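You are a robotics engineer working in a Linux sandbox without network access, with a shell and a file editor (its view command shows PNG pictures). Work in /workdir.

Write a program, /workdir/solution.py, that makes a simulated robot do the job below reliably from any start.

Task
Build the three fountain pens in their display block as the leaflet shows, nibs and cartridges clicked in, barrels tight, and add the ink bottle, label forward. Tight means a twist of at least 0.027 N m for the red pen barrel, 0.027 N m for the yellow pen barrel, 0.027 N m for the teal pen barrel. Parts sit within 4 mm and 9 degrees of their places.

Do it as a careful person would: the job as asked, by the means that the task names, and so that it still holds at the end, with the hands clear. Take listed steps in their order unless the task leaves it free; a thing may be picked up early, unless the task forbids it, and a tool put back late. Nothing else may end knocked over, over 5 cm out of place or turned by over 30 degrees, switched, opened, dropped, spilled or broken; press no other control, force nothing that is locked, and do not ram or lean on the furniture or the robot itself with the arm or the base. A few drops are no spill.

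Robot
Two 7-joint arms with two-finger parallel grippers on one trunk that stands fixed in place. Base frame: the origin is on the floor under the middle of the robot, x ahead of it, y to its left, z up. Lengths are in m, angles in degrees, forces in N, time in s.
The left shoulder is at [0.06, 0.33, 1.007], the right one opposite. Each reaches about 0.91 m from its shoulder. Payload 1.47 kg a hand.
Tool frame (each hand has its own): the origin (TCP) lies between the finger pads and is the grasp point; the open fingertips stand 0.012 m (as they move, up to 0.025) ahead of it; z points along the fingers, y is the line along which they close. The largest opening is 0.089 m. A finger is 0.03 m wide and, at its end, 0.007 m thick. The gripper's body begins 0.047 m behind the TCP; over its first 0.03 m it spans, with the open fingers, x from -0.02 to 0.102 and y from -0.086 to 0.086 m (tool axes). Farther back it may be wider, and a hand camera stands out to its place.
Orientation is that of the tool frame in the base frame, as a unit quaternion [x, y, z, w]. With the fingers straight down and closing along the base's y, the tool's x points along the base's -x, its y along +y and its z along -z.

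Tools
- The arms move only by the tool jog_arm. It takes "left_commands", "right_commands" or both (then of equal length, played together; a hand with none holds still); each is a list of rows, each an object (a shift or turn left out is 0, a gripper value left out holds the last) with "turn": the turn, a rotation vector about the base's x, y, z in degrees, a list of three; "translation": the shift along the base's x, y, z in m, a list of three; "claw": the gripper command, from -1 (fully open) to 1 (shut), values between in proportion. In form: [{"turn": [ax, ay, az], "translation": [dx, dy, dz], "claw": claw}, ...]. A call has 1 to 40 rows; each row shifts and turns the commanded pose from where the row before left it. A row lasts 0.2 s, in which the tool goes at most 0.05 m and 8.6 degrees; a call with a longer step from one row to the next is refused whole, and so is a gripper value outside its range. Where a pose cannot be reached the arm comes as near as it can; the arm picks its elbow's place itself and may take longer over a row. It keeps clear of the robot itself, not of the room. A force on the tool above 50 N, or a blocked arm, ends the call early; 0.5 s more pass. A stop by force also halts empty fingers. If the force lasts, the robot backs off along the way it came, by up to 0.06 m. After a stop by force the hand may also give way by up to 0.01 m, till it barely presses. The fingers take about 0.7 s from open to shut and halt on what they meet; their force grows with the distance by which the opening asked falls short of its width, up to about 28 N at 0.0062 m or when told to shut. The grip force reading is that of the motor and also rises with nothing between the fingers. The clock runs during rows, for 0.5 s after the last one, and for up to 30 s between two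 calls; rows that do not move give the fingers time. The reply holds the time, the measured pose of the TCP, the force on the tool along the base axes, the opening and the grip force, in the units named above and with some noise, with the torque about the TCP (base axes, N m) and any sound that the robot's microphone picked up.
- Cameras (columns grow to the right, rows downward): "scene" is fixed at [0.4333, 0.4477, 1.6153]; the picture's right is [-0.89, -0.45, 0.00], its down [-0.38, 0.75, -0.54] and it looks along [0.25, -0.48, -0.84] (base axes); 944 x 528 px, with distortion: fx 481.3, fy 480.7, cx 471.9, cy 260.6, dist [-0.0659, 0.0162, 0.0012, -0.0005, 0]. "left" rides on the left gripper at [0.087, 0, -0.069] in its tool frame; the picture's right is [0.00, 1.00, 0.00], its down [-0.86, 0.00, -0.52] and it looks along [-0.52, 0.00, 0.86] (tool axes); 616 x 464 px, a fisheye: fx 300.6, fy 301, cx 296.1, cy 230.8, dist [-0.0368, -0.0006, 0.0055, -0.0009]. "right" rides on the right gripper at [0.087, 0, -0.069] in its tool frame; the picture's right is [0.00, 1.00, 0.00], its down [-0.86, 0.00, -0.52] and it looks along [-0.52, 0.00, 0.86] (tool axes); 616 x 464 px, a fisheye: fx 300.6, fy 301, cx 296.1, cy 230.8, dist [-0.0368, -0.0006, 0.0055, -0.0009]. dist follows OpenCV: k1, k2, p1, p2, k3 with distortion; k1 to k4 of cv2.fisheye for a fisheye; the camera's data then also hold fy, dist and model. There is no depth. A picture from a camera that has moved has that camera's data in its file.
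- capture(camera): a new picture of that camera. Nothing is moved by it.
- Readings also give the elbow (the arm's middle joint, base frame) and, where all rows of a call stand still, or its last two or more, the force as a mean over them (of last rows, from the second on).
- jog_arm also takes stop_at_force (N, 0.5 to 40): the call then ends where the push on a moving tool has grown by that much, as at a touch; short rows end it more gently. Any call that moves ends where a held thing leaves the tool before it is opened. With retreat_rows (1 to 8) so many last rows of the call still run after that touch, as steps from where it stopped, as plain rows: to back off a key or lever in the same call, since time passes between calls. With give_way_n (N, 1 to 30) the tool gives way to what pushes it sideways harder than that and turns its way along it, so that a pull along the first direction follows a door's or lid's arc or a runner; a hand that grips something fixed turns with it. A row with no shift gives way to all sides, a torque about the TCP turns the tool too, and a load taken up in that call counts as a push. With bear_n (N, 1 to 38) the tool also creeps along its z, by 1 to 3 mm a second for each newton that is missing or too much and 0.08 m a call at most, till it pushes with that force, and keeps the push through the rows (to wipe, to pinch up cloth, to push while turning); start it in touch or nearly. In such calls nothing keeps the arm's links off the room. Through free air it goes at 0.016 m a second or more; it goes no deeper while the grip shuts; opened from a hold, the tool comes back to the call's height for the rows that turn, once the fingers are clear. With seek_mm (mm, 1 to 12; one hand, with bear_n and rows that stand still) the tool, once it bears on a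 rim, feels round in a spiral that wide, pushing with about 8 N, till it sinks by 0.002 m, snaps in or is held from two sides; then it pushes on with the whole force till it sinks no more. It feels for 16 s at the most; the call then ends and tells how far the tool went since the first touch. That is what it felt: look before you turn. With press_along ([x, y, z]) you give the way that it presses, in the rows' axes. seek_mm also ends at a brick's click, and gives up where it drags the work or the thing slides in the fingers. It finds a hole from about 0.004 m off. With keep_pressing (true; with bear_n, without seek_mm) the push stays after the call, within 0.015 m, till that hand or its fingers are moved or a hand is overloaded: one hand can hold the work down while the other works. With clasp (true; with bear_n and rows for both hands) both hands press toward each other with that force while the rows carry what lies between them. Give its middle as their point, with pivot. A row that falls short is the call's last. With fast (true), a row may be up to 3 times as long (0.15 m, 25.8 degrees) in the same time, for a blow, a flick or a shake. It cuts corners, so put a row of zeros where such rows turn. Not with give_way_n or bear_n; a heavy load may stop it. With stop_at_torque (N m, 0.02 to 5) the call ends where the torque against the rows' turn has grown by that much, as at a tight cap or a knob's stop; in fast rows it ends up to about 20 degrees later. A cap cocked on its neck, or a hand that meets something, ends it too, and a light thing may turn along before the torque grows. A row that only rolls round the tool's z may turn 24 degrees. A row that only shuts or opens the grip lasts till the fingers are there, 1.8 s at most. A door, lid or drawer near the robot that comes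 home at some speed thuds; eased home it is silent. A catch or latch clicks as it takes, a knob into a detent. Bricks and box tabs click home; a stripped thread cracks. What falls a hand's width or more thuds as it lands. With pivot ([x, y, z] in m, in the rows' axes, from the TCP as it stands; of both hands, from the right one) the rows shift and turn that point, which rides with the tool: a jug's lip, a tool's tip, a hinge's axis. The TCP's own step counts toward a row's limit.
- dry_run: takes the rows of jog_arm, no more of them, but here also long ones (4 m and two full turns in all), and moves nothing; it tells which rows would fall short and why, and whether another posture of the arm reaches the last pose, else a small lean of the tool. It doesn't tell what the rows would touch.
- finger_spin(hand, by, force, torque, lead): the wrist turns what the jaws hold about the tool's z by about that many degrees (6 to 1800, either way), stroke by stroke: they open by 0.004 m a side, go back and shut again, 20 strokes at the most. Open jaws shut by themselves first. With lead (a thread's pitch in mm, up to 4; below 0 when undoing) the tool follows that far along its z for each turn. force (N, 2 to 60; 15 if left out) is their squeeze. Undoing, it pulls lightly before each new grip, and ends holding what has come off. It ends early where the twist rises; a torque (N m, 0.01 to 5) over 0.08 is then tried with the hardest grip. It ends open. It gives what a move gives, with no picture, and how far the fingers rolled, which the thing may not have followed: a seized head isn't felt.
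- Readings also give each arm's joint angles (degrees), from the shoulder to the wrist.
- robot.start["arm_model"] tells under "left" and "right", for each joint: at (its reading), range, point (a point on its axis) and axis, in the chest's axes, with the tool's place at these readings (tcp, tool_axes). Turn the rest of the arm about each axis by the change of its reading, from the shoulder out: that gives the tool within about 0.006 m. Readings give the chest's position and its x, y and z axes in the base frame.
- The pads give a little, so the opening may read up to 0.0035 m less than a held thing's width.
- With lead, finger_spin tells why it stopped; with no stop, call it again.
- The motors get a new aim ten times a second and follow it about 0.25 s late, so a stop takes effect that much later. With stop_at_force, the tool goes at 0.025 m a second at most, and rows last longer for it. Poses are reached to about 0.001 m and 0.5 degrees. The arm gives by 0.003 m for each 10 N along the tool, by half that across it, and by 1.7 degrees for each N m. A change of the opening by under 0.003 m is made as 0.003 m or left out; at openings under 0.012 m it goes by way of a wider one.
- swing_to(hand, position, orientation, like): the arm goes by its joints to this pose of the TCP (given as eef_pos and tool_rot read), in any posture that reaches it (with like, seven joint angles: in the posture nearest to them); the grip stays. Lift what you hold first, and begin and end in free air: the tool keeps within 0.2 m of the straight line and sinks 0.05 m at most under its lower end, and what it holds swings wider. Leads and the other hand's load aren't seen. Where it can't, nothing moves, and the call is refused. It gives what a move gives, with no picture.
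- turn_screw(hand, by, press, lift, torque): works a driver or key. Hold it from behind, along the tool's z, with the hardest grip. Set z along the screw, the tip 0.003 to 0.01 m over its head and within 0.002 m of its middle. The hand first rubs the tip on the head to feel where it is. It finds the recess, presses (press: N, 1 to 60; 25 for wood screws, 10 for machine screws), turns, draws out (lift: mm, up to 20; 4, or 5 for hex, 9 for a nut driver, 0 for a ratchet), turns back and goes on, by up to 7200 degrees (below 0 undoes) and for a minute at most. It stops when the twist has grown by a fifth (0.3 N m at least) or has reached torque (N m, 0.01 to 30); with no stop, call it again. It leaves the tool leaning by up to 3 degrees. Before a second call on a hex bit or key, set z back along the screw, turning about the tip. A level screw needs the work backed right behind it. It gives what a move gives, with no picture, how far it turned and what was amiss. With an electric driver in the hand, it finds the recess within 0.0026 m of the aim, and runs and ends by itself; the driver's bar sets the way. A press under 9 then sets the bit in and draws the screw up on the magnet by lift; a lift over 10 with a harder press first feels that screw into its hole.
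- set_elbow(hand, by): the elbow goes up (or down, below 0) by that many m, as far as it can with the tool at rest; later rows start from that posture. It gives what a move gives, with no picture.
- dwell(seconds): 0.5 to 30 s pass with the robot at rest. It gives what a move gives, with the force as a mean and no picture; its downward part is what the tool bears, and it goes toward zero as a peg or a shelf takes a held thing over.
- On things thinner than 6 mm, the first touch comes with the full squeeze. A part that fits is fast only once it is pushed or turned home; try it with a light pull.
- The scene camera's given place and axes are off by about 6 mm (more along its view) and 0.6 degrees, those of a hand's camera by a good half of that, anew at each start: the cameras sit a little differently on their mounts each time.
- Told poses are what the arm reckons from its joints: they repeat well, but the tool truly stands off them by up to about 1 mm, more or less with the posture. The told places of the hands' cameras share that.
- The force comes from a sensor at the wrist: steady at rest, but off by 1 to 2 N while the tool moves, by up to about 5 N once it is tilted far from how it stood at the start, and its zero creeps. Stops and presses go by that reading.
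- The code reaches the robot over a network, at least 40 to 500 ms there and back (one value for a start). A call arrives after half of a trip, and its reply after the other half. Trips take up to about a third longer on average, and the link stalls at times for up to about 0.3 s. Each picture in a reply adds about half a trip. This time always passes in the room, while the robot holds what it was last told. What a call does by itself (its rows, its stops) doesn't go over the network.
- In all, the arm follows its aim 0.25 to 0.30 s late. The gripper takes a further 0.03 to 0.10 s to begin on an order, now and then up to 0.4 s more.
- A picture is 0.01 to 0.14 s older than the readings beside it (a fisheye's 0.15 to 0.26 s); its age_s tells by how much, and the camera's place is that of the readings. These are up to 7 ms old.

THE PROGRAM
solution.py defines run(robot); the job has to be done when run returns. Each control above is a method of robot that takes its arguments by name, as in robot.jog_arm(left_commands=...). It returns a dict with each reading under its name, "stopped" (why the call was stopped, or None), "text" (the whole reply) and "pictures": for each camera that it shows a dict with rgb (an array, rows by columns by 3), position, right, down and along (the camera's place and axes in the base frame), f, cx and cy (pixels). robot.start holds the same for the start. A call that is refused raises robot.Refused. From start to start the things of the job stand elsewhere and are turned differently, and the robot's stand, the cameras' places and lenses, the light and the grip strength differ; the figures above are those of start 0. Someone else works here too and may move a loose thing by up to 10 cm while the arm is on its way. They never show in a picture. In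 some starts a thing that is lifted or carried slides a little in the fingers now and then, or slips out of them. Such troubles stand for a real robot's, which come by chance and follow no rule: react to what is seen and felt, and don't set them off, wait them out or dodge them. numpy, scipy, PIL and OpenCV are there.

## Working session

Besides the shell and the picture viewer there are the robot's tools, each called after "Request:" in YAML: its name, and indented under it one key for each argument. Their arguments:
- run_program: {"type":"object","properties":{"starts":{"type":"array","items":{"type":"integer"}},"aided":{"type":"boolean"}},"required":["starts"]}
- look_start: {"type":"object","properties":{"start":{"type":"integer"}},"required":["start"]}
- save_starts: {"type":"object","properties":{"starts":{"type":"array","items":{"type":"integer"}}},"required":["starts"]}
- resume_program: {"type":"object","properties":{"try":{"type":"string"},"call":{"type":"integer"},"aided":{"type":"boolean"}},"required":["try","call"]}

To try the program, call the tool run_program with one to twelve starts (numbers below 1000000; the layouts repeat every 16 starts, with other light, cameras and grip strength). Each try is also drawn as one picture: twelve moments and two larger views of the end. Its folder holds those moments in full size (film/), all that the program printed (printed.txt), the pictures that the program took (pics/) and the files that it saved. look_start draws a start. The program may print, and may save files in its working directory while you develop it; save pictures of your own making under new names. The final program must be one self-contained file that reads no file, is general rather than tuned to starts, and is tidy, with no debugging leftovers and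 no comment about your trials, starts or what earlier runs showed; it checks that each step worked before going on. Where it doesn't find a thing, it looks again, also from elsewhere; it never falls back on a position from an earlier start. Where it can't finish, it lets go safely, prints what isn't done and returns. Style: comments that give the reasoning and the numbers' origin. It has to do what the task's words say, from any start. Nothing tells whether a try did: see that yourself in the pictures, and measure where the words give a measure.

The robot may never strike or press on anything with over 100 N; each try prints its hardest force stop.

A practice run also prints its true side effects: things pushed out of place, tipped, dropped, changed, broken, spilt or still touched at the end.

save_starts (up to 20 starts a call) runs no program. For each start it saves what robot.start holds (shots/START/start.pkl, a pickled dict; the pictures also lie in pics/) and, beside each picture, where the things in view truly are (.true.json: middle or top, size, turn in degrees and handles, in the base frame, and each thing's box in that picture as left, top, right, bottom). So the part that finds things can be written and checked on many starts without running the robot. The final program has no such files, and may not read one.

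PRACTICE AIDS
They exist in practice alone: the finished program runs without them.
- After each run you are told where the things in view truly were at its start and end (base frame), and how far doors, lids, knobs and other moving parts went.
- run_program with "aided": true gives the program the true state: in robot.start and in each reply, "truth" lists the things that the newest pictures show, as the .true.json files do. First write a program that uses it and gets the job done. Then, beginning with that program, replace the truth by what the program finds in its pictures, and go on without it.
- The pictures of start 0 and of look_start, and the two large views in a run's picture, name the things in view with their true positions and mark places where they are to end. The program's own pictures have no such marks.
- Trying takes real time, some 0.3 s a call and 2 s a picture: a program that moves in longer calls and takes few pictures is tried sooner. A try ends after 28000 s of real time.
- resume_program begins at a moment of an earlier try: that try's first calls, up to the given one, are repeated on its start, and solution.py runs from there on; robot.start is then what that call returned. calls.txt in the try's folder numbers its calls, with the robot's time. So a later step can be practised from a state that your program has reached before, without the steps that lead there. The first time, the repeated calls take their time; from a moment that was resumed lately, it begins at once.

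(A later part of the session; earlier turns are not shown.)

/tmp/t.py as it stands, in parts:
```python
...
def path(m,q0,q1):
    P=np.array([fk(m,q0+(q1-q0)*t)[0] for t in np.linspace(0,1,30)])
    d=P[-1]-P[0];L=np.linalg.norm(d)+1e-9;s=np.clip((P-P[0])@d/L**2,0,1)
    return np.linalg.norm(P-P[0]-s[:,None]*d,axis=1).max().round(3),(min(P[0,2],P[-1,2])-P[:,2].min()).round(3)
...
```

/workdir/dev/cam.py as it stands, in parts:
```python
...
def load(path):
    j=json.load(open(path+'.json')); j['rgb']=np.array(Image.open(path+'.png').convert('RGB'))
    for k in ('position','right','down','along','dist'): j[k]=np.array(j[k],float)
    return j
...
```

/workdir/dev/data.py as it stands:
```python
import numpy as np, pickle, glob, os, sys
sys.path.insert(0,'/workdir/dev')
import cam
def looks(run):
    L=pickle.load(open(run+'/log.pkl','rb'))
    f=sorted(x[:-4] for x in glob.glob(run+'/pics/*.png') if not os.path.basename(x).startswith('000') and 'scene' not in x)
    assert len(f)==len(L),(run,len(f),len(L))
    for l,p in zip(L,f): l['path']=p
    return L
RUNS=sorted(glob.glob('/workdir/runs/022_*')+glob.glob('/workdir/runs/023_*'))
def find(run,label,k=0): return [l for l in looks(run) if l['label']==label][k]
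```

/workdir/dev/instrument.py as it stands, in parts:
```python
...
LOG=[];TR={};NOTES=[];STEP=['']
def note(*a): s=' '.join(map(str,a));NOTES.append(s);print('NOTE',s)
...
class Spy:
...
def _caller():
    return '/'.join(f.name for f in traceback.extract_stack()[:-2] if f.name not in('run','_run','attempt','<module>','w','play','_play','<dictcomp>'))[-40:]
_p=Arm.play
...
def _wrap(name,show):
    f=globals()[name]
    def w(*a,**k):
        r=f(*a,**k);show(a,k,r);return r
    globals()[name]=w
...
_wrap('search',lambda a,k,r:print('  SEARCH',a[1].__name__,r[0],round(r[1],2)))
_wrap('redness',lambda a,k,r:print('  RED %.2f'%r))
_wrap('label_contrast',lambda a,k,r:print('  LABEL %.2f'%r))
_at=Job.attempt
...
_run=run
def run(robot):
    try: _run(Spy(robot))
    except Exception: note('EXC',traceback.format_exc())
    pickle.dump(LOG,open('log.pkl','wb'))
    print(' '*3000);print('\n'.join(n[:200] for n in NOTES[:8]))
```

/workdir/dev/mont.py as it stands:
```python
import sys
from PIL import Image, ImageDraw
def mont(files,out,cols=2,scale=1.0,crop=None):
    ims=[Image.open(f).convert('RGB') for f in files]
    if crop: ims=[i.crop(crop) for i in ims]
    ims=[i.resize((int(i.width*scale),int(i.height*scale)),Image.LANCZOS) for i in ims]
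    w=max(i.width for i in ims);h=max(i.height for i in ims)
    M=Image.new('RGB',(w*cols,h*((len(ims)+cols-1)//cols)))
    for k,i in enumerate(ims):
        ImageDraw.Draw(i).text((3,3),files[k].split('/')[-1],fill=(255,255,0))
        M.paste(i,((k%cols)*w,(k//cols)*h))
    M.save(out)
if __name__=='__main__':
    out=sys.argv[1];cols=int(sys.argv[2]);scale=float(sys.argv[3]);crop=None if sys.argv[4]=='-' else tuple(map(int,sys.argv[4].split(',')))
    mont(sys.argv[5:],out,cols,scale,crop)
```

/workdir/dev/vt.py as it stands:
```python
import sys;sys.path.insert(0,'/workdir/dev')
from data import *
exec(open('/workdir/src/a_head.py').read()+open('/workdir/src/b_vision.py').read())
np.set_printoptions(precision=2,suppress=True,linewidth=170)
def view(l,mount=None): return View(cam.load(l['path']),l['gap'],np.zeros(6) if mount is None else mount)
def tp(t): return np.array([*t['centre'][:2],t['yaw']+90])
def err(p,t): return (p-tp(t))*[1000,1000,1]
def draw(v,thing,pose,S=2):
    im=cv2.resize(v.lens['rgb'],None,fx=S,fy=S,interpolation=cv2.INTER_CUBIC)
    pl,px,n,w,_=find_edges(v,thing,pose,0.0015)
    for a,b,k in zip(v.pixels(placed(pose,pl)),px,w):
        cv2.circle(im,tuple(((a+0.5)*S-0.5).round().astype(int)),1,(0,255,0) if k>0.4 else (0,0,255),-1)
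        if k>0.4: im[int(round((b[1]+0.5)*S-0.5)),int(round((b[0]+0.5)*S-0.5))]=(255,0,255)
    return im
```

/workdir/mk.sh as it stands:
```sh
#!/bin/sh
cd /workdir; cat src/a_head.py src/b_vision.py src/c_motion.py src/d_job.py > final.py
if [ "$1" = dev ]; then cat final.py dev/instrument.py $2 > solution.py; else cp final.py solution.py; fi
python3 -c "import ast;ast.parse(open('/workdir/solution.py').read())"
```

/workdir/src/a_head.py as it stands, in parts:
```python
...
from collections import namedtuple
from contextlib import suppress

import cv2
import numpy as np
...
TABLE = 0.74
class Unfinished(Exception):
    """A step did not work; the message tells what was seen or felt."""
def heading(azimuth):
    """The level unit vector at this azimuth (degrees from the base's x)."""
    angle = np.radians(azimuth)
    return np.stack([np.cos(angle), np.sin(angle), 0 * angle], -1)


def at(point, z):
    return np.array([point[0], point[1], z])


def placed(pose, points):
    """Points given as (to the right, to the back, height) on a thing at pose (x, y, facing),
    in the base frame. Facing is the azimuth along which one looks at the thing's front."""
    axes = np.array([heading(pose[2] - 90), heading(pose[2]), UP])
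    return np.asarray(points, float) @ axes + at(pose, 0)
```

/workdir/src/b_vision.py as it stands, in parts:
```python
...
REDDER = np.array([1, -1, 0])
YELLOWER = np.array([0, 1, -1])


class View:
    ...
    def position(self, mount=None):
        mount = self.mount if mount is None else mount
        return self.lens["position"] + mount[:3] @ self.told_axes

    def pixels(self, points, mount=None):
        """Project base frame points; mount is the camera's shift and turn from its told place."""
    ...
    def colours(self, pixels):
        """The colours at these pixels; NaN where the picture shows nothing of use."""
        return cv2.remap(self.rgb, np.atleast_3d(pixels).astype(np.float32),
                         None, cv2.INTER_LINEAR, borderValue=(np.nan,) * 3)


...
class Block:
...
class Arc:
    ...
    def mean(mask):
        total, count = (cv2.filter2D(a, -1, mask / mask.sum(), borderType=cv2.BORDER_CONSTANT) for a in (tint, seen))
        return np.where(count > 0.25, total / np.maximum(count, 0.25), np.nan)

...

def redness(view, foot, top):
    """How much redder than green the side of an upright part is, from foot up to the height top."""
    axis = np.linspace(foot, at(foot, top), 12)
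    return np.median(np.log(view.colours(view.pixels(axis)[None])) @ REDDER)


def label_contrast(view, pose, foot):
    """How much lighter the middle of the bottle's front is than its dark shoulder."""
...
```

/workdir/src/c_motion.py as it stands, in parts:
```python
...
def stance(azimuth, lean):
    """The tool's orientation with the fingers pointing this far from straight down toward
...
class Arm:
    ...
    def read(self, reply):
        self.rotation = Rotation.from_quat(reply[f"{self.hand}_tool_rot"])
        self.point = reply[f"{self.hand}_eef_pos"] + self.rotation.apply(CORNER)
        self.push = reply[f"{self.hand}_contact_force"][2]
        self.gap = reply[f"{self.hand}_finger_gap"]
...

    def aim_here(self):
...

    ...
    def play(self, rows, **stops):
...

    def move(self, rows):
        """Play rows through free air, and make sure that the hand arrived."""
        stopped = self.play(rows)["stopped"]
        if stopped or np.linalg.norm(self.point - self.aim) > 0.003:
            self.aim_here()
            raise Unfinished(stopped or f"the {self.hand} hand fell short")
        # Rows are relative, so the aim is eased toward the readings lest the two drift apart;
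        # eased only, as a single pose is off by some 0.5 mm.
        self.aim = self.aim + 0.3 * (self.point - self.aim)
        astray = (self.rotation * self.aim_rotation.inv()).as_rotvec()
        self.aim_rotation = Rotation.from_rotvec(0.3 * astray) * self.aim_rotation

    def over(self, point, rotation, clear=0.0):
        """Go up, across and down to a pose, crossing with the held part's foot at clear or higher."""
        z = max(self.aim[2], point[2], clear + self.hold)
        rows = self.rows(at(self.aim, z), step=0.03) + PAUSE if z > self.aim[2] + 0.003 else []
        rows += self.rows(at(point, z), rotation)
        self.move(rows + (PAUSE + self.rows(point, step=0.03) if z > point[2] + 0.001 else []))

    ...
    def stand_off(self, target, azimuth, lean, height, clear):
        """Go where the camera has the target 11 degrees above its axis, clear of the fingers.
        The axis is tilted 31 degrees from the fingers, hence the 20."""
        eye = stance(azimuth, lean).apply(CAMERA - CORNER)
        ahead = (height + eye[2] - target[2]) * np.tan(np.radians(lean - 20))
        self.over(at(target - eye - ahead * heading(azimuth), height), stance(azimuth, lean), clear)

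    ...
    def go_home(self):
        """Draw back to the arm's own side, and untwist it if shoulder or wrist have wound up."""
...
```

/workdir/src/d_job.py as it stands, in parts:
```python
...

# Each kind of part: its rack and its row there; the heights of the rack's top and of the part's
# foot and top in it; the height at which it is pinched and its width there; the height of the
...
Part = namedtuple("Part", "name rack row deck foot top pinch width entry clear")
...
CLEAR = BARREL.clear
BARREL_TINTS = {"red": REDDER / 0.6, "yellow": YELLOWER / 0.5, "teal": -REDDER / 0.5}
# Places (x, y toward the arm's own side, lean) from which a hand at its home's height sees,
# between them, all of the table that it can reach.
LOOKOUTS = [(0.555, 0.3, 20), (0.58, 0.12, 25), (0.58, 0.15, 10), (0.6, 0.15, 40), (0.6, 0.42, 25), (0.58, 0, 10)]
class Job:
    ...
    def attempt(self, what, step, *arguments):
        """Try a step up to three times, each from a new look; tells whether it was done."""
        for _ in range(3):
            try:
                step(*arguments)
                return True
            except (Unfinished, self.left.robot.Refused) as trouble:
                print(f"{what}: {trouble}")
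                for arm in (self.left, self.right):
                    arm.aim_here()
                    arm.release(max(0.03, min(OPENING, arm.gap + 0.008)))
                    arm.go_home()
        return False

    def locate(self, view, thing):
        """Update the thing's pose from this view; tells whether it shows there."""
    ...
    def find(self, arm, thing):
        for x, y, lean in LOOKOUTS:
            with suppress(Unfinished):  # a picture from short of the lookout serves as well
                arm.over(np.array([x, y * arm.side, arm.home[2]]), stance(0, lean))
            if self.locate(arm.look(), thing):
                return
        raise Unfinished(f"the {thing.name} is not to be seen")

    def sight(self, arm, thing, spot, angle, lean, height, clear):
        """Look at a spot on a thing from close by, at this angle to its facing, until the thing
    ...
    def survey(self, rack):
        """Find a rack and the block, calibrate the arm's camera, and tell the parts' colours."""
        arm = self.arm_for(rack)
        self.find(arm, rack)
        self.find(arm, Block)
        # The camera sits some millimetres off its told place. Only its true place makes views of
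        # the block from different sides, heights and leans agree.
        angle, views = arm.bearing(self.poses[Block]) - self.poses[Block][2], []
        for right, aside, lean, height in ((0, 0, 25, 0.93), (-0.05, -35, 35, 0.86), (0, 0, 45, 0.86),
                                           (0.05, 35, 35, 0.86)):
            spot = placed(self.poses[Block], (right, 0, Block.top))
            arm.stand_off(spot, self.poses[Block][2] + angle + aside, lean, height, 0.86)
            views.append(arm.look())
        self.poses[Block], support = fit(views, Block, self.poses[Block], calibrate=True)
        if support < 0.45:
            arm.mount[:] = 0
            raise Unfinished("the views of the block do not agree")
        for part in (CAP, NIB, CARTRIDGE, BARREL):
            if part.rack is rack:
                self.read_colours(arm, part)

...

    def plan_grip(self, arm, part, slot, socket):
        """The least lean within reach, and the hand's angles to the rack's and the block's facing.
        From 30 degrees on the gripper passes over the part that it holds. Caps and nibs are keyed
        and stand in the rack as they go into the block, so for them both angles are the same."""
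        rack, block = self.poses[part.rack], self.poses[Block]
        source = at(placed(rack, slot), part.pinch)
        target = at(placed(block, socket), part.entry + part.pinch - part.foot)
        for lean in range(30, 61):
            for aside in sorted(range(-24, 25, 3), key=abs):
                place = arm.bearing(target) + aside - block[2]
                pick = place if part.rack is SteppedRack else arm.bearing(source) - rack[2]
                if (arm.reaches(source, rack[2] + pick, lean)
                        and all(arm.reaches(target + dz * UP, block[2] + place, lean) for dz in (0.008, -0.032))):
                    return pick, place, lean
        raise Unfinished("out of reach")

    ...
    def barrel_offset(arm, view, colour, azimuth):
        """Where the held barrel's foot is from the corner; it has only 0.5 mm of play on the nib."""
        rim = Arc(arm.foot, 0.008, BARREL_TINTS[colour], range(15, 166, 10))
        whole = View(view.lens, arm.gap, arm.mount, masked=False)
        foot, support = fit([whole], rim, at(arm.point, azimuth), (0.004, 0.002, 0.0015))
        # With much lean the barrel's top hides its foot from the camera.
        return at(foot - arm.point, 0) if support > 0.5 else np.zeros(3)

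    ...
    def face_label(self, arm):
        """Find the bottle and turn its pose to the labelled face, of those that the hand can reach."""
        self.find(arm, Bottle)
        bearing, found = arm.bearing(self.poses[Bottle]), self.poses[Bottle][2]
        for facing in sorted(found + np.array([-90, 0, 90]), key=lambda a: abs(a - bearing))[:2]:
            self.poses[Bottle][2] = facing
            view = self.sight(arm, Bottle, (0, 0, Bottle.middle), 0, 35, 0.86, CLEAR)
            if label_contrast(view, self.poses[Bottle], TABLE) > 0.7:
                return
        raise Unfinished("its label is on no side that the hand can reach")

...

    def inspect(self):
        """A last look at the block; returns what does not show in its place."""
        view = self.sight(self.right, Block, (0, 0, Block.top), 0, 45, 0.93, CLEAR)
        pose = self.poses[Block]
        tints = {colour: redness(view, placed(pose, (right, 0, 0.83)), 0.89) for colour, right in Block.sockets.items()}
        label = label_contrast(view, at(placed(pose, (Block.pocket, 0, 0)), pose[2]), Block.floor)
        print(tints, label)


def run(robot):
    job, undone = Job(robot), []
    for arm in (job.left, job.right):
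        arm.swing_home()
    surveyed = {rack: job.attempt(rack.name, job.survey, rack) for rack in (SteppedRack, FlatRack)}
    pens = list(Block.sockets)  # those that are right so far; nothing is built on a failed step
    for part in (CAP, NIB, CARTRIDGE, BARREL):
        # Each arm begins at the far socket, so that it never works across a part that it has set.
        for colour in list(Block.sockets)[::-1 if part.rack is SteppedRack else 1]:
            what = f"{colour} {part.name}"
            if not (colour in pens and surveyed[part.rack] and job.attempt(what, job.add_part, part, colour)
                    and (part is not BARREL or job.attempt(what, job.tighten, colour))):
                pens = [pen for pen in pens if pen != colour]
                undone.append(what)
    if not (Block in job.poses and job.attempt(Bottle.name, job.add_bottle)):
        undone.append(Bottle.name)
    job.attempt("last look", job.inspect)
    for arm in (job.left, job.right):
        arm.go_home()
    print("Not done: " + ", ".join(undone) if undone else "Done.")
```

```bash
cd /workdir; for s in 32 37 38; do echo == $s; grep -E "^  (RED|LABEL|FIT|LOC)" runs/024_start$s/printed.txt | awk '/RED/{printf "%s ",$2;next}{print ""; printf "%s", $0}' | cut -c1-150 | awk 'NR<9 || /Bottle|LABEL|Flat/' ; done | head -90
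cd dev; python3 - <<'E'
from data import *
from mont import mont
fs=[]
for s in (32,38):
    L=looks('/workdir/runs/024_start%d'%s)
    fs+=[L[7]['path']+'.png']+[l['path']+'.png' for l in L if l.get('thing')=='Bottle' and 'sight' in l['label']][:2]
print(fs)
mont(fs,'/workdir/pics/m.png',3,1.5,(140,60,460,300))
E
```

```text
== 32

  LOC 0 SteppedRack True [  0.6861   0.2824 -14.7597] err [2.1 1.4 0.2]
  LOC 1 Block True [ 0.7761  0.0138 -3.6811] err [1.1 5.8 0.3]
  FIT Block [ 0.7761  0.0084 -3.6628] 0.69 [-0.1758  1.8909 -5.9424  1.6943 -1.0476  0.1348]
  LOC 6 SteppedRack True [  0.6854   0.2808 -14.7449] err [ 1.4 -0.2  0.3]-0.28 0.25 0.15 
  LOC 7 SteppedRack True [  0.6856   0.2817 -14.4099] err [1.6 0.7 0.6]-0.23 0.28 0.16 
  LOC 8 SteppedRack True [  0.6845   0.2811 -15.1785] err [ 0.5  0.1 -0.2]-0.44 0.30 0.15 
  LOC 9 SteppedRack True [  0.6847   0.2822 -14.6869] err [0.7 1.2 0.3]0.11 -0.03 0.10 
  LOC 34 FlatRack True [ 0.7237 -0.2709  6.0852] err [-5.3  4.1  0.1]
  LOC 40 FlatRack True [ 0.7285 -0.2742  6.368 ] err [-0.5  0.8  0.4]
  LOC 41 FlatRack True [ 0.7291 -0.2744  6.1585] err [0.1 0.6 0.2]-0.55 0.16 0.60 
  LOC 42 FlatRack True [ 0.7287 -0.2736  6.1821] err [-0.3  1.4  0.2]-0.54 0.60 0.20 
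  LOC 43 Bottle True [ 0.5768 -0.1656 31.5322] err [-1.2  4.4 -0.5]
  LOC 44 Bottle True [ 0.5773 -0.169  31.9215] err [-0.7  1.  -0.1]
  LABEL 0.66
  LOC 45 Bottle True [  0.5798  -0.1714 -58.3803] err [  1.8  -1.4 -90.4]
  LABEL 0.48
  LOC 46 Bottle True [  0.5766  -0.1656 -58.7964] err [ -1.4   4.4 -90.8]
  LOC 47 Bottle True [ 0.577  -0.1685 30.3256] err [-1.   1.5 -1.7]
  LABEL 0.79
  LABEL 0.56
== 37

  LOC 0 SteppedRack True [ 0.6057  0.1934 18.9696] err [-1.3  0.4 -0. ]
  LOC 1 Block True [  0.7922   0.0041 -12.2547] err [ 0.2  0.1 -0.3]
  FIT Block [  0.7936   0.0047 -12.0905] 0.88 [-0.5122 -1.9237 -1.2537 -1.8821  1.1883  0.4857]
  LOC 6 SteppedRack True [ 0.6071  0.1927 19.0024] err [ 0.1 -0.3  0. ]-0.32 0.33 0.20 
  LOC 7 SteppedRack True [ 0.6069  0.193  18.9968] err [-0.1 -0.  -0. ]0.17 0.06 0.17 
  LOC 8 SteppedRack True [ 0.6072  0.193  19.0315] err [ 0.2 -0.   0. ]0.12 0.05 0.22 
  LOC 9 SteppedRack True [ 0.6073  0.1925 18.8814] err [ 0.3 -0.5 -0.1]0.25 0.12 0.14 
  LOC 30 FlatRack True [  0.7284  -0.3055 -16.7502] err [ 1.4 -1.5  0.2]
  LOC 36 FlatRack True [  0.728   -0.3031 -16.6378] err [1.  0.9 0.4]-0.50 0.17 0.64 
  LOC 37 FlatRack True [  0.7283  -0.3034 -16.7394] err [1.3 0.6 0.3]-0.47 0.61 0.23 
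  LOC 38 Bottle True [  0.5751  -0.2434 -49.2003] err [  0.1   1.6 -90.2]
  LOC 39 Bottle True [ 0.5747 -0.2455 40.9773] err [-0.3 -0.5 -0. ]
  LABEL 0.87
  LABEL 0.62
== 38

  LOC 0 SteppedRack True [ 0.657   0.2443 -0.735 ] err [ 1.  -1.7  0.3]
  LOC 1 Block True [  0.7687  -0.0131 -23.4785] err [ 1.7  8.9 -0.5]
  FIT Block [  0.7661  -0.022  -22.6805] 0.82 [-1.7095  3.1006 -5.8678  2.2509 -0.8611  0.7212]
  LOC 6 SteppedRack True [ 0.6542  0.2452 -0.7177] err [-1.8 -0.8  0.3]-0.39 0.22 0.11 
  LOC 7 SteppedRack True [ 0.6539  0.245  -0.4839] err [-2.1 -1.   0.5]-0.27 0.27 0.12 
  LOC 8 SteppedRack True [ 0.654   0.2459 -0.7509] err [-2.  -0.1  0.2]0.08 -0.04 0.13 
  LOC 9 SteppedRack True [ 0.6534  0.2455 -0.6756] err [-2.6 -0.5  0.3]0.02 -0.04 0.14 
  LOC 31 FlatRack True [ 0.7356 -0.2763 22.544 ] err [-4.4  3.7  0.5]
  LOC 37 FlatRack True [ 0.7392 -0.2794 22.6285] err [-0.8  0.6  0.6]
  LOC 38 FlatRack True [ 0.7391 -0.2797 22.7101] err [-0.9  0.3  0.7]-0.50 0.14 0.53 
  LOC 39 FlatRack True [ 0.7401 -0.2786 22.6979] err [0.1 1.4 0.7]-0.53 0.60 0.17 
  LOC 40 Bottle True [ 0.5683 -0.2419  9.3058] err [-1.7 -1.9 -0.7]
  LOC 41 Bottle True [ 0.5673 -0.2378 10.4388] err [-2.7  2.2  0.4]
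  LOC 42 Bottle True [ 0.5671 -0.2405 10.3756] err [-2.9 -0.5  0.4]
  LABEL 0.54
  LOC 43 Bottle True [  0.5708  -0.2418 100.0129] err [ 0.8 -1.8 90. ]
  LABEL 0.12
  LOC 44 Bottle True [  0.5695  -0.2415 101.9709] err [-0.5 -1.5 92. ]
  LOC 45 Bottle True [ 0.5685 -0.2378  9.8969] err [-1.5  2.2 -0.1]
  LABEL 0.40
  LOC 46 Bottle True [ 0.5695 -0.2396 99.9689] err [-0.5  0.4 90. ]
  LABEL 0.18
  LOC 47 Bottle True [  0.5694  -0.2416 102.2405] err [-0.6 -1.6 92.2]
  LOC 48 Bottle True [ 0.5687 -0.2376  9.6971] err [-1.3  2.4 -0.3]
  LOC 49 Bottle True [ 0.5686 -0.2375 10.1941] err [-1.4  2.5  0.2]
  LABEL 0.54
  LOC 50 Bottle True [ 0.5692 -0.2374 99.9229] err [-0.8  2.6 89.9]
  LABEL 0.52
  LABEL -0.11
['/workdir/runs/024_start32/pics/021_left.png', '/workdir/runs/024_start32/pics/125_right.png', '/workdir/runs/024_start32/pics/128_right.png', '/workdir/runs/024_start38/pics/022_left.png', '/workdir/runs/024_start38/pics/118_right.png', '/workdir/runs/024_start38/pics/120_right.png']
```

View /workdir/pics/m.png

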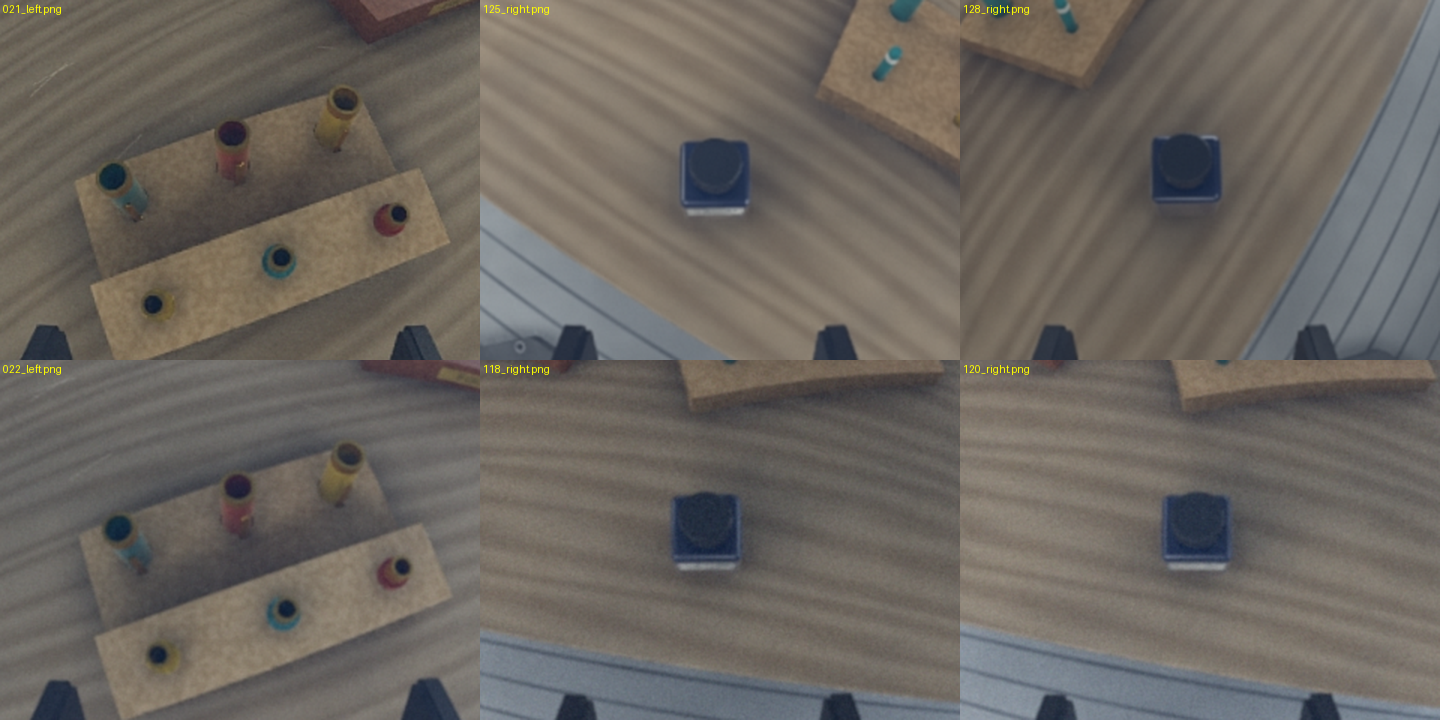

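```bash
cd /workdir/dev; cat > t7.py <<'E'
from vt import *
R2=RUNS+sorted(glob.glob('/workdir/runs/024_*'))
rows=[];tiles=[]
for r in R2:
    L=looks(r)
    M=pickle.load(open(r+'/mount.pkl','rb')) if os.path.exists(r+'/mount.pkl') else None
    for l in L:
        t=l['truth'].get('square ink bottle')
        if not t or 'seen' in l and 'square ink bottle' not in l['seen'] or t['foot_top_z'][0]>0.755: continue
        if M is None and l.get('thing')!='Bottle': continue
        if l['hand']=='left': continue
        v=view(l,M[l['hand']] if M else l['mount'])
        for k in range(4):
            p=tp(t)+[0,0,90*k];foot=t['foot_top_z'][0]
            c=placed(p,(0,-0.0175,foot+0.02));d=v.position()-c
            ang=np.degrees(np.arcsin(-d@heading(p[2])/np.linalg.norm(d)))
            if not 8<ang<35 or np.linalg.norm(d)>0.3 or (foot>0.745 and k): continue
            U,Z=np.meshgrid(np.linspace(-0.011,0.011,12),np.arange(0.044,-0.001,-0.002))
            col=v.colours(v.pixels(placed(p,np.stack([U,0*U-0.0175,foot+Z],-1))))
            cap=v.colours(v.pixels(placed(p,[(a,b,foot+0.061) for a in(-0.005,0,0.005) for b in (-0.005,0,0.005)]))[None])[0].mean(0)
            if not np.isfinite(col).all(): continue
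            prof=np.log(col.mean(1)/cap)
            rows.append((k==0,foot>0.745,ang,prof,r[-7:]))
for lab,pk in ((1,0),(1,1),(0,0)):
    S=[x for x in rows if x[0]==lab and x[1]==pk];P=np.array([x[3] for x in S])
    print('label',lab,'pocket',pk,len(S));print(P[:,:,2].mean(0))
    f=P[:,6:19,2].max(1);print('blue',np.percentile(f,[0,5,25,50,75,95,100]))
    f=P[:,6:19].mean(2).max(1);print('light',np.percentile(f,[0,5,25,50,75,95,100]))
E
python3 t7.py
```

```text
label 1 pocket 0 13
[0.31 0.36 0.43 0.49 0.55 0.6  0.62 0.63 0.63 0.61 0.58 0.53 0.48 0.42 0.36 0.32 0.28 0.26 0.23 0.22 0.2  0.19 0.17]
blue [0.28 0.38 0.69 0.71 0.74 0.84 0.88]
light [0.39 0.54 0.93 0.97 1.   1.08 1.12]
label 1 pocket 1 13
[ 0.18  0.22  0.32  0.41  0.46  0.47  0.45  0.42  0.39  0.34  0.29  0.2   0.11  0.02 -0.04 -0.06 -0.07 -0.06 -0.05 -0.04 -0.04 -0.04 -0.04]
blue [0.19 0.2  0.39 0.52 0.56 0.61 0.63]
light [0.34 0.35 0.62 0.72 0.79 0.82 0.83]
label 0 pocket 0 28
[nan nan nan nan nan nan nan nan nan nan nan nan nan nan nan nan nan nan nan nan nan nan nan]
blue [nan nan nan nan nan nan nan]
light [nan nan nan nan nan nan nan]
```

```bash
cd /workdir/dev; cat >> t7.py <<'E'
E
python3 - <<'E'
s=open('t7.py').read()
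s=s.replace("if not np.isfinite(col).all(): continue","if not np.isfinite(col).all() or not np.isfinite(cap).all(): continue\n            U2,Z2=np.meshgrid(np.arange(-0.03,0.03,0.001),np.arange(0.065,-0.015,-0.001));im=np.nan_to_num(v.colours(v.pixels(placed(p,np.stack([U2,0*U2-0.0175,foot+Z2],-1))))).clip(0,255).astype(np.uint8);cv2.putText(im,'%d'%ang,(0,10),0,0.35,(0,255,0));tiles.append((k==0,foot>0.745,im))")
s+='''
tiles.sort(key=lambda t:t[:2]);T=[t[2] for t in tiles];T+=[0*T[0]]*(-len(T)%13)
cv2.imwrite('/workdir/pics/m.png',cv2.resize(np.vstack([np.hstack(T[i:i+13]) for i in range(0,len(T),13)])[...,::-1],None,fx=1.8,fy=1.8))
'''
open('t7.py','w').write(s)
E
python3 t7.py | tail -4
```

```text
label 0 pocket 0 20
[ 0.13  0.12  0.09  0.07  0.07  0.06  0.06  0.05  0.05  0.04  0.03  0.03  0.02  0.02  0.01 -0.   -0.01 -0.03 -0.04 -0.05 -0.06 -0.06 -0.07]
blue [-0.35 -0.25 -0.05  0.11  0.22  0.26  0.26]
light [-0.54 -0.38 -0.08  0.07  0.31  0.47  0.48]
```

View /workdir/pics/m.png

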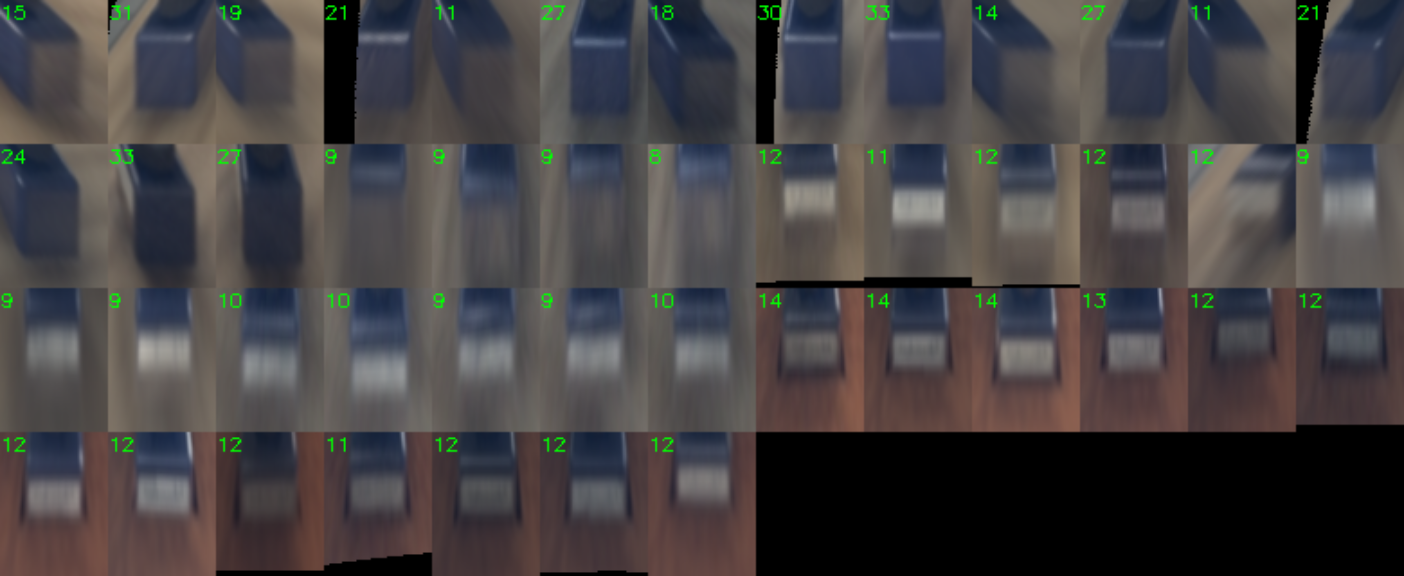

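```bash
cd /workdir; for s in 32 37 38; do sed -n '/===== ink bottle/,$p' runs/024_start$s/printed.txt | grep -v "^  " | sed 's/foot.* e \[/e [/; s/ F .* q / q /' | cut -c1-130 | head -16; echo; done
cd dev; cat > t8.py <<'E'
from vt import *
from itertools import permutations
TINTS = {"red": REDDER / 0.6, "yellow": YELLOWER / 0.5, "teal": -REDDER / 0.5}
K={'pen cap':(SteppedRack,'rackL',0.03,0.008,0.775,0.80),'nib unit':(SteppedRack,'rackL',-0.033,0.007,0.792,0.796),'ink cartridge':(FlatRack,'rackR',-0.03,0.0036,0.765,0.785),'pen barrel':(FlatRack,'rackR',0.03,0.008,0.765,0.82)}
def colour(view,foot,top,radius):
    toward=np.degrees(np.arctan2(*(view.position()-foot)[1::-1]))
    spots=np.linspace(foot,at(foot,top),8)[:,None]+radius*heading(toward+np.linspace(-50,50,7))
    return np.log(view.colours(view.pixels(spots))).mean((0,1))
for r in sorted(glob.glob('/workdir/runs/024_*')):
    L=looks(r)
    for k,(rack,n,row,rad,z0,z1) in K.items():
        o=[]
        for l in L:
            if l.get('thing')==rack.__name__ and 'read_col' in l['label']:
                v=view(l,l['mount']);C=np.array([colour(v,placed(l['pose'],(u,row,z0)),z1,rad) for u in rack.slots])
                sc=sorted((sum(TINTS[c]@x for c,x in zip(p,C)),''.join(c[0] for c in p)) for p in permutations(TINTS))
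                o.append('%s %.2f'%(sc[-1][1],sc[-1][0]-sc[-2][0]))
        print(r[-2:],k,o[:4])
    o=[]
    for l in L:
        if l.get('thing')=='Bottle' and 'sight' in l['label']:
            v=view(l,l['mount']);U,Z=np.meshgrid(np.linspace(-0.01,0.01,9),np.arange(0.04,-0.001,-0.004))
            P=np.log(v.colours(v.pixels(placed(l['pose'],np.stack([U,0*U-0.0175,TABLE+Z],-1))))).mean(1)[:,2]
            print(round(err(l['pose'],l['truth']['square ink bottle'])[2]),P-P[-3])
E
python3 t8.py
```

```text
===== ink bottle add_bottle
in/_run_code/_attempt/add_bottle/release r 126.4 p [ 0.6553 -0.2827  0.8609] e [ 0.2 -0.1  0.9] q [ -6  16   5 131 -30  -7  24]  
mpt/add_bottle/face_label/find/over/move r 129.8 p [ 0.5556 -0.3005  0.9949] e [ 0.6 -0.5 -0.1] q [-37 -12  38 124   9  45  -3]  
tle/face_label/sight/stand_off/over/move r 132.9 p [ 0.5004 -0.2129  0.8604] e [ 0.6 -0.   0.4] q [  2  -8  18 150  71   9 -79]  
tle/face_label/sight/stand_off/over/move r 137.5 p [ 0.5299 -0.092   0.8598] e [-0.3  0.1 -0.2] q [-76 -61  98 110  30  59  73]  
NOTE UNFINISHED ink bottle add_bottle its label is on no side that the hand can reach
ink bottle: its label is on no side that the hand can reach
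odule_as_main/_run_code/_attempt/release l 138.6 p [0.5554 0.3    0.9954] e [-0.1 -0.  -0.1] q [  1 -10   3 125  -1  45   4]  
odule_as_main/_run_code/_attempt/release r 139.7 p [ 0.5298 -0.0923  0.8601] e [-0.1 -0.3  0.3] q [-76 -61  98 110  30  59  73]  
ain/_run_code/_attempt/go_home/over/move r 143.3 p [ 0.555  -0.3002  0.9951] e [-0.  -0.2  0.1] q [-54 -17  53 124  18  47 -10]  
in/_run_code/_attempt/add_bottle/release r 144.4 p [ 0.555  -0.3001  0.995 ] e [-0.  -0.1 -0. ] q [-54 -17  53 124  18  47 -10]  
mpt/add_bottle/face_label/find/over/move r 145.2 p [ 0.555  -0.3001  0.995 ] e [-0.  -0.1 -0. ] q [-54 -17  53 124  18  47 -10]  
tle/face_label/sight/stand_off/over/move r 148.5 p [ 0.4994 -0.2123  0.86  ] e [ 0.1  0.1 -0. ] q [-15  -9  35 149  72  11 -79]  
_code/_attempt/add_bottle/pick/over/move r 150.7 p [ 0.5705 -0.1723  0.8108] e [0.5 0.2 0.8] q [-22  18  46 136  55  -7 -69]  
/_run_code/_attempt/add_bottle/pick/feel r 153.7 p [ 0.5702 -0.1724  0.7662] e [-0.   0.1  0.2] q [-26  30  50 137  46 -18 -66]  
_main/_run_code/_attempt/add_bottle/pick r 155.5 p [ 0.5702 -0.1726  0.7661] e [ 0.  -0.2  0.1] q [-26  30  51 137  46 -18 -66]  

===== ink bottle add_bottle
in/_run_code/_attempt/add_bottle/release r 150.1 p [ 0.6569 -0.2821  0.8594] e [ 0.1 -0.1 -0.5] q [ 20  16 -18 123 -66  10  83]  
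mpt/add_bottle/face_label/find/over/move r 153.2 p [ 0.5552 -0.2999  0.9953] e [0.2 0.1 0.3] q [ 17 -10 -12 125  -5  44   7]  
tle/face_label/sight/stand_off/over/move r 157.2 p [ 0.5065 -0.3019  0.8601] e [-0.2  0.5  0.1] q [ 54 -15 -55 150  42  17 -81]  
_code/_attempt/add_bottle/pick/over/move r 159.9 p [ 0.5694 -0.2514  0.8102] e [ 0.8 -0.6  0.2] q [  62   19  -57  133   87   32 -
/_run_code/_attempt/add_bottle/pick/feel r 163.3 p [ 0.5688 -0.2506  0.7656] e [-0.1  0.4 -0.4] q [  56   27  -52  132   98   36 -
_main/_run_code/_attempt/add_bottle/pick r 164.9 p [ 0.5689 -0.2505  0.7659] e [-0.   0.4 -0.1] q [  56   27  -52  132   98   36 -
de/_attempt/add_bottle/go_home/over/move r 168.8 p [ 0.5552 -0.3002  0.9943] e [ 0.2 -0.2 -0.7] q [ 33 -11 -28 124 -10  45  10]  
mpt/add_bottle/sight/stand_off/over/move r 172.3 p [ 0.6901 -0.0597  0.8497] e [-0.   0.4 -0.3] q [ 47  34 -23  99 -25  24  63]  
/_run_code/_attempt/add_bottle/over/move r 175.1 p [ 0.7678 -0.0764  0.804 ] e [0.3 0.4 0.1] q [ 36  50 -18  80 -19  25  55]  
/_run_code/_attempt/add_bottle/peck/feel r 177.7 p [ 0.7671 -0.0768  0.7761] e [-0.5 -0.1  0.2] q [ 36  52 -19  80 -19  22  56]  
in/_run_code/_attempt/add_bottle/release r 178.9 p [ 0.7672 -0.0768  0.7762] e [-0.4 -0.1  0.3] q [ 36  52 -19  80 -19  22  56]  
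_main/_run_code/_attempt/add_bottle/move r 180.5 p [ 0.7673 -0.0766  0.8196] e [-0.3  0.1 -0.4] q [ 36  48 -18  81 -18  26  54]  
===== last look inspect
ttempt/inspect/sight/stand_off/over/move r 184.2 p [0.653  0.0348 0.93  ] e [ 0.3 -0.8 -0. ] q [ 63  30 -29  95 -37  34  80]  
{'red': np.float64(0.09246969223022461), 'yellow': np.float64(0.11298394203186035), 'teal': np.float64(0.10718870162963867)} 0.621

===== ink bottle add_bottle
in/_run_code/_attempt/add_bottle/release r 121.8 p [ 0.6706 -0.3082  0.8599] e [-0.   0.2 -0. ] q [-57  32  54 124 -44   3   4]  
mpt/add_bottle/face_label/find/over/move r 124.5 p [ 0.5546 -0.3004  0.9953] e [-0.4 -0.4  0.3] q [-109   22  119  124  -30   50  
tle/face_label/sight/stand_off/over/move r 127.5 p [ 0.4791 -0.2566  0.86  ] e [-0.1 -0.1 -0. ] q [-134   16  131  155  -76    4  
tle/face_label/sight/stand_off/over/move r 130.1 p [ 0.4787 -0.2536  0.8597] e [ 0.2  0.6 -0.3] q [-132   16  130  156  -75    3  
tle/face_label/sight/stand_off/over/move r 134.9 p [ 0.5816 -0.3298  0.8601] e [-0.1 -0.2  0.1] q [-73  74  89 100 -41  77 -78]  
NOTE UNFINISHED ink bottle add_bottle its label is on no side that the hand can reach
ink bottle: its label is on no side that the hand can reach
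odule_as_main/_run_code/_attempt/release l 136.2 p [0.5553 0.3007 0.9948] e [ 0.3 -0.1 -0.5] q [  2 -10   2 125  -1  45   5]  
odule_as_main/_run_code/_attempt/release r 137.3 p [ 0.5816 -0.3297  0.8603] e [0.  0.1 0.2] q [-73  74  89 100 -41  77 -78]  
ain/_run_code/_attempt/go_home/over/move r 141.7 p [ 0.5551 -0.3013  0.9944] e [ 0.1 -1.3 -0.6] q [-105   24  116  123  -33   51  
in/_run_code/_attempt/add_bottle/release r 146.1 p [ 0.5548 -0.3004  0.9952] e [ 0.   0.1 -0.1] q [  1 -10   2 125  -1  45   5]  
mpt/add_bottle/face_label/find/over/move r 147.0 p [ 0.5554 -0.2989  0.9953] e [0.4 1.1 0. ] q [  1 -10   2 125  -2  45   5]  
tle/face_label/sight/stand_off/over/move r 149.8 p [ 0.4811 -0.2603  0.8588] e [-0.1 -0.1 -1.2] q [ 18 -14  -7 163  10  -5 -12]  
tle/face_label/sight/stand_off/over/move r 154.5 p [ 0.5872 -0.3268  0.8603] e [-0.  -0.7  0.3] q [  28   38  -54   95   57   91 -
NOTE UNFINISHED ink bottle add_bottle its label is on no side that the hand can reach

32 pen cap ['try 1.02', 'try 0.99', 'try 0.95', 'try 1.27']
32 nib unit ['tyr nan', 'tyr nan', 'tyr nan', 'ytr 1.64']
32 ink cartridge ['tyr 1.40', 'tyr 1.36', 'tyr nan']
32 pen barrel ['try 1.94', 'try 1.92', 'try 1.46']
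0 [ 0.34  0.42  0.43  0.38  0.29  0.17  0.08  0.02  0.   -0.01 -0.02]
-90 [ 0.2   0.18  0.07  0.01  0.02  0.03  0.02  0.01  0.   -0.   -0.01]
-2 [ 0.37  0.46  0.48  0.44  0.33  0.2   0.1   0.03  0.   -0.03 -0.05]
37 pen cap ['try 1.04', 'try 1.41', 'try 1.36', 'try 1.40']
37 nib unit ['tyr nan', 'ytr 1.72', 'ytr 1.68', 'ytr 1.66']
37 ink cartridge ['tyr 1.39', 'tyr nan']
37 pen barrel ['try 1.82', 'try 1.45']
0 [ 0.44  0.55  0.55  0.47  0.32  0.16  0.07  0.03  0.   -0.03 -0.05]
38 pen cap ['try 1.03', 'try 1.15', 'try 1.40', 'try 1.29']
38 nib unit ['tyr nan', 'tyr nan', 'ytr 1.48', 'ytr 1.45']
38 ink cartridge ['tyr 1.23', 'tyr 1.21', 'tyr nan']
38 pen barrel ['try 1.97', 'try 2.00', 'try 1.57']
0 [ 0.45  0.53  0.51  0.43  0.28  0.14  0.05  0.02  0.   -0.02 -0.02]
0 [ 0.42  0.5   0.49  0.41  0.27  0.12  0.03  0.    0.   -0.   -0.01]
90 [ 0.1   0.11  0.09  0.08  0.07  0.06  0.05  0.03  0.   -0.03 -0.06]
0 [ 0.41  0.49  0.49  0.43  0.31  0.17  0.07  0.03  0.   -0.02 -0.04]
90 [ 0.07  0.07  0.07  0.05  0.04  0.04  0.03  0.02  0.   -0.03 -0.06]
0 [ 0.4   0.49  0.49  0.43  0.31  0.18  0.08  0.03  0.   -0.03 -0.05]
0 [ 0.43  0.51  0.5   0.41  0.28  0.14  0.05  0.02  0.   -0.01 -0.01]
90 [ 0.16  0.18  0.1   0.04  0.03  0.03  0.02  0.01  0.   -0.01 -0.02]
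```

```bash
cd /workdir; python3 - <<'E'
import re
def sub(f,a,b):
    s=open(f).read();assert s.count(a)==1,(f,a,s.count(a));open(f,'w').write(s.replace(a,b))
def between(f,a,b,new):
    s=open(f).read();i=s.index(a);j=s.index(b,i) if b else len(s);open(f,'w').write(s[:i]+new+s[j:])
A,B,C,D=('src/%s.py'%n for n in('a_head','b_vision','c_motion','d_job'))
sub(A,"from contextlib import suppress\n","from contextlib import suppress\nfrom itertools import permutations\n")
sub(B,"YELLOWER = np.array([0, 1, -1])\n",'YELLOWER = np.array([0, 1, -1])\nPEN_TINTS = {"red": REDDER / 0.6, "yellow": YELLOWER / 0.5, "teal": -REDDER / 0.5}\n')
between(B,"def redness(",None,'''def name_colours(view, feet, top, radius):
    """The colours of three upright parts, one of each, from their near sides between their feet
    and the height top; None if the best order does not stand out (it leads by 1 when lit well)."""
    seen = []
    for foot in feet:
        x, y, _ = view.position() - foot
        side = radius * heading(np.degrees(np.arctan2(y, x)) + np.linspace(-50, 50, 7))
        spots = np.linspace(foot, at(foot, top), 8)[:, None] + side
        seen.append(np.log(view.colours(view.pixels(spots))).mean((0, 1)))
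    scores = {order: sum(PEN_TINTS[name] @ colour for name, colour in zip(order, seen))
              for order in permutations(PEN_TINTS)}
    best, second = sorted(scores, key=scores.get, reverse=True)[:2]
    return best if scores[best] - scores[second] > 0.4 else None


def shows_label(view, pose, foot):
    """Whether the bottle's front has the white label on its upper half. Bare glass mirrors the
    table and may be as light, but is even; under a label it is darker by 0.4 in blue."""
    spots = [[(right, -0.0175, foot + z) for right in np.linspace(-0.01, 0.01, 9)] for z in (0.03, 0.008)]
    upper, lower = np.log(view.colours(view.pixels(placed(pose, spots)))[..., 2]).mean(1)
    return upper - lower > 0.2


''')
sub(C,'''    def move(self, rows):
        """Play rows through free air, and make sure that the hand arrived."""
        stopped = self.play(rows)["stopped"]
        if stopped or np.linalg.norm(self.point - self.aim) > 0.003:
            self.aim_here()
            raise Unfinished(stopped or f"the {self.hand} hand fell short")
''','''    def move(self, rows, exact=True):
        """Play rows through free air. Unless the pose is only one to look from, it must be reached."""
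        stopped = self.play(rows)["stopped"]
        if stopped or np.linalg.norm(self.point - self.aim) > 0.003:
            self.aim_here()
            if stopped or exact:
                raise Unfinished(stopped or f"the {self.hand} hand fell short")
''')
sub(C,"def over(self, point, rotation, clear=0.0):","def over(self, point, rotation, clear=0.0, exact=True):")
sub(C,"if z > point[2] + 0.001 else []))","if z > point[2] + 0.001 else []), exact)")
sub(C,"        self.over(at(target - eye - ahead * heading(azimuth), height), stance(azimuth, lean), clear)","        point = at(target - eye - ahead * heading(azimuth), height)\n        self.over(point, stance(azimuth, lean), clear, exact=False)")
between(D,"# Each kind of part","CLEAR =",'''Part = namedtuple("Part", [
    "name", "rack",
    "row", "deck",  # how far back in the rack it stands, and the rack's height there
    "foot", "top",  # its own heights in the rack
    "coloured",  # from what height to what height, and at what radius, it shows its colour
    "pinch", "width",  # the height at which it is taken, and its width there
    "entry",  # the top of what it goes into or over
    "clear"])  # a height above all that stands on the table by then
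CAP = Part("cap", SteppedRack, 0.03, 0.76, 0.744, 0.806, (0.775, 0.8, 0.008), 0.79, 0.0165, 0.772, 0.83)
NIB = Part("nib", SteppedRack, -0.033, 0.79, 0.764, 0.807, (0.792, 0.796, 0.007), 0.797, 0.0108, 0.812, 0.845)
CARTRIDGE = Part("cartridge", FlatRack, -0.03, 0.76, 0.745, 0.793, (0.765, 0.785, 0.0036), 0.773, 0.0072,
                 0.829, 0.875)
BARREL = Part("barrel", FlatRack, 0.03, 0.76, 0.745, 0.825, (0.765, 0.82, 0.008), 0.793, 0.016, 0.86, 0.915)
PARTS = (CAP, NIB, CARTRIDGE, BARREL)
''')
between(D,"BARREL_TINTS =","# Places","")
sub(D,"BARREL_TINTS[colour]","PEN_TINTS[colour]")
sub(D,'''        for x, y, lean in LOOKOUTS:
            with suppress(Unfinished):  # a picture from short of the lookout serves as well
                arm.over(np.array([x, y * arm.side, arm.home[2]]), stance(0, lean))
''','''        arm.go_home()
        for x, y, lean in LOOKOUTS:
            arm.over(np.array([x, y * arm.side, arm.home[2]]), stance(0, lean), exact=False)
''')
between(D,"        for part in (CAP, NIB, CARTRIDGE, BARREL):\n            if part.rack","    def plan_grip",'''        self.read_colours(arm, rack)

    def read_colours(self, arm, rack):
        """Note which colour stands in which slot, looking at the rack's front row and over it."""
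        for angle in (0, -20, 20):
            view = self.sight(arm, rack, (0, -0.03, rack.middle), angle, 40, 0.86, 0.86)
            slots = {}
            for part in (part for part in PARTS if part.rack is rack):
                spots = [(right, part.row, part.coloured[0]) for right in rack.slots]
                colours = name_colours(view, placed(self.poses[rack], spots), *part.coloured[1:])
                slots.update({(part, colour): spot for colour, spot in zip(colours or (), spots)})
            if len(slots) == 6:
                self.slots.update(slots)
                return
        raise Unfinished("the parts' colours cannot be told apart")

''')
sub(D,"if label_contrast(view, self.poses[Bottle], TABLE) > 0.7:","if shows_label(view, self.poses[Bottle], TABLE):")
between(D,"    def inspect(","def run(",'''    def inspect(self):
        """A last look: the pens stand in the leaflet's order, and the bottle's label is in front."""
        view = self.sight(self.right, Block, (0, 0, Block.top), 0, 50, 0.92, CLEAR)
        pose = self.poses[Block]
        feet = placed(pose, [(right, 0, 0.83) for right in Block.sockets.values()])
        if name_colours(view, feet, 0.89, 0.008) != tuple(Block.sockets):
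            raise Unfinished("the three barrels do not show in their places")
        if not shows_label(view, at(placed(pose, (Block.pocket, 0, 0)), pose[2]), Block.floor):
            raise Unfinished("the bottle's label does not show in its place")


''')
sub(D,"    for part in (CAP, NIB, CARTRIDGE, BARREL):\n        # Each","    for part in PARTS:\n        # Each")
sub(D,'''    job.attempt("last look", job.inspect)
''','''    if not undone and not job.attempt("last look", job.inspect):
        undone.append("the last look did not confirm the work")
''')
I='dev/instrument.py'
sub(I,"_wrap('redness',lambda a,k,r:print('  RED %.2f'%r))\n_wrap('label_contrast',lambda a,k,r:print('  LABEL %.2f'%r))","_wrap('name_colours',lambda a,k,r:print('  COL',r))\n_wrap('shows_label',lambda a,k,r:print('  LABEL',r))")
between(I,"def run(robot):",None,'''def run(robot):
    out=sys.stdout;sys.stdout=open('log.txt','w')
    try: _run(Spy(robot))
    except Exception: note('EXC',traceback.format_exc())
    sys.stdout.close();sys.stdout=out
    pickle.dump(LOG,open('log.pkl','wb'))
    print('\\n'.join(n[:200] for n in NOTES[:8]),open('log.txt').read().split('\\n')[-2][:200])
''')
sub(I,"not in('run','_run',","not in('run','_run','_run_code','_run_module_as_main','_attempt','over','move',")
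E
./mk.sh dev; python3 -c "import solution"
```

```text
(no output)
```

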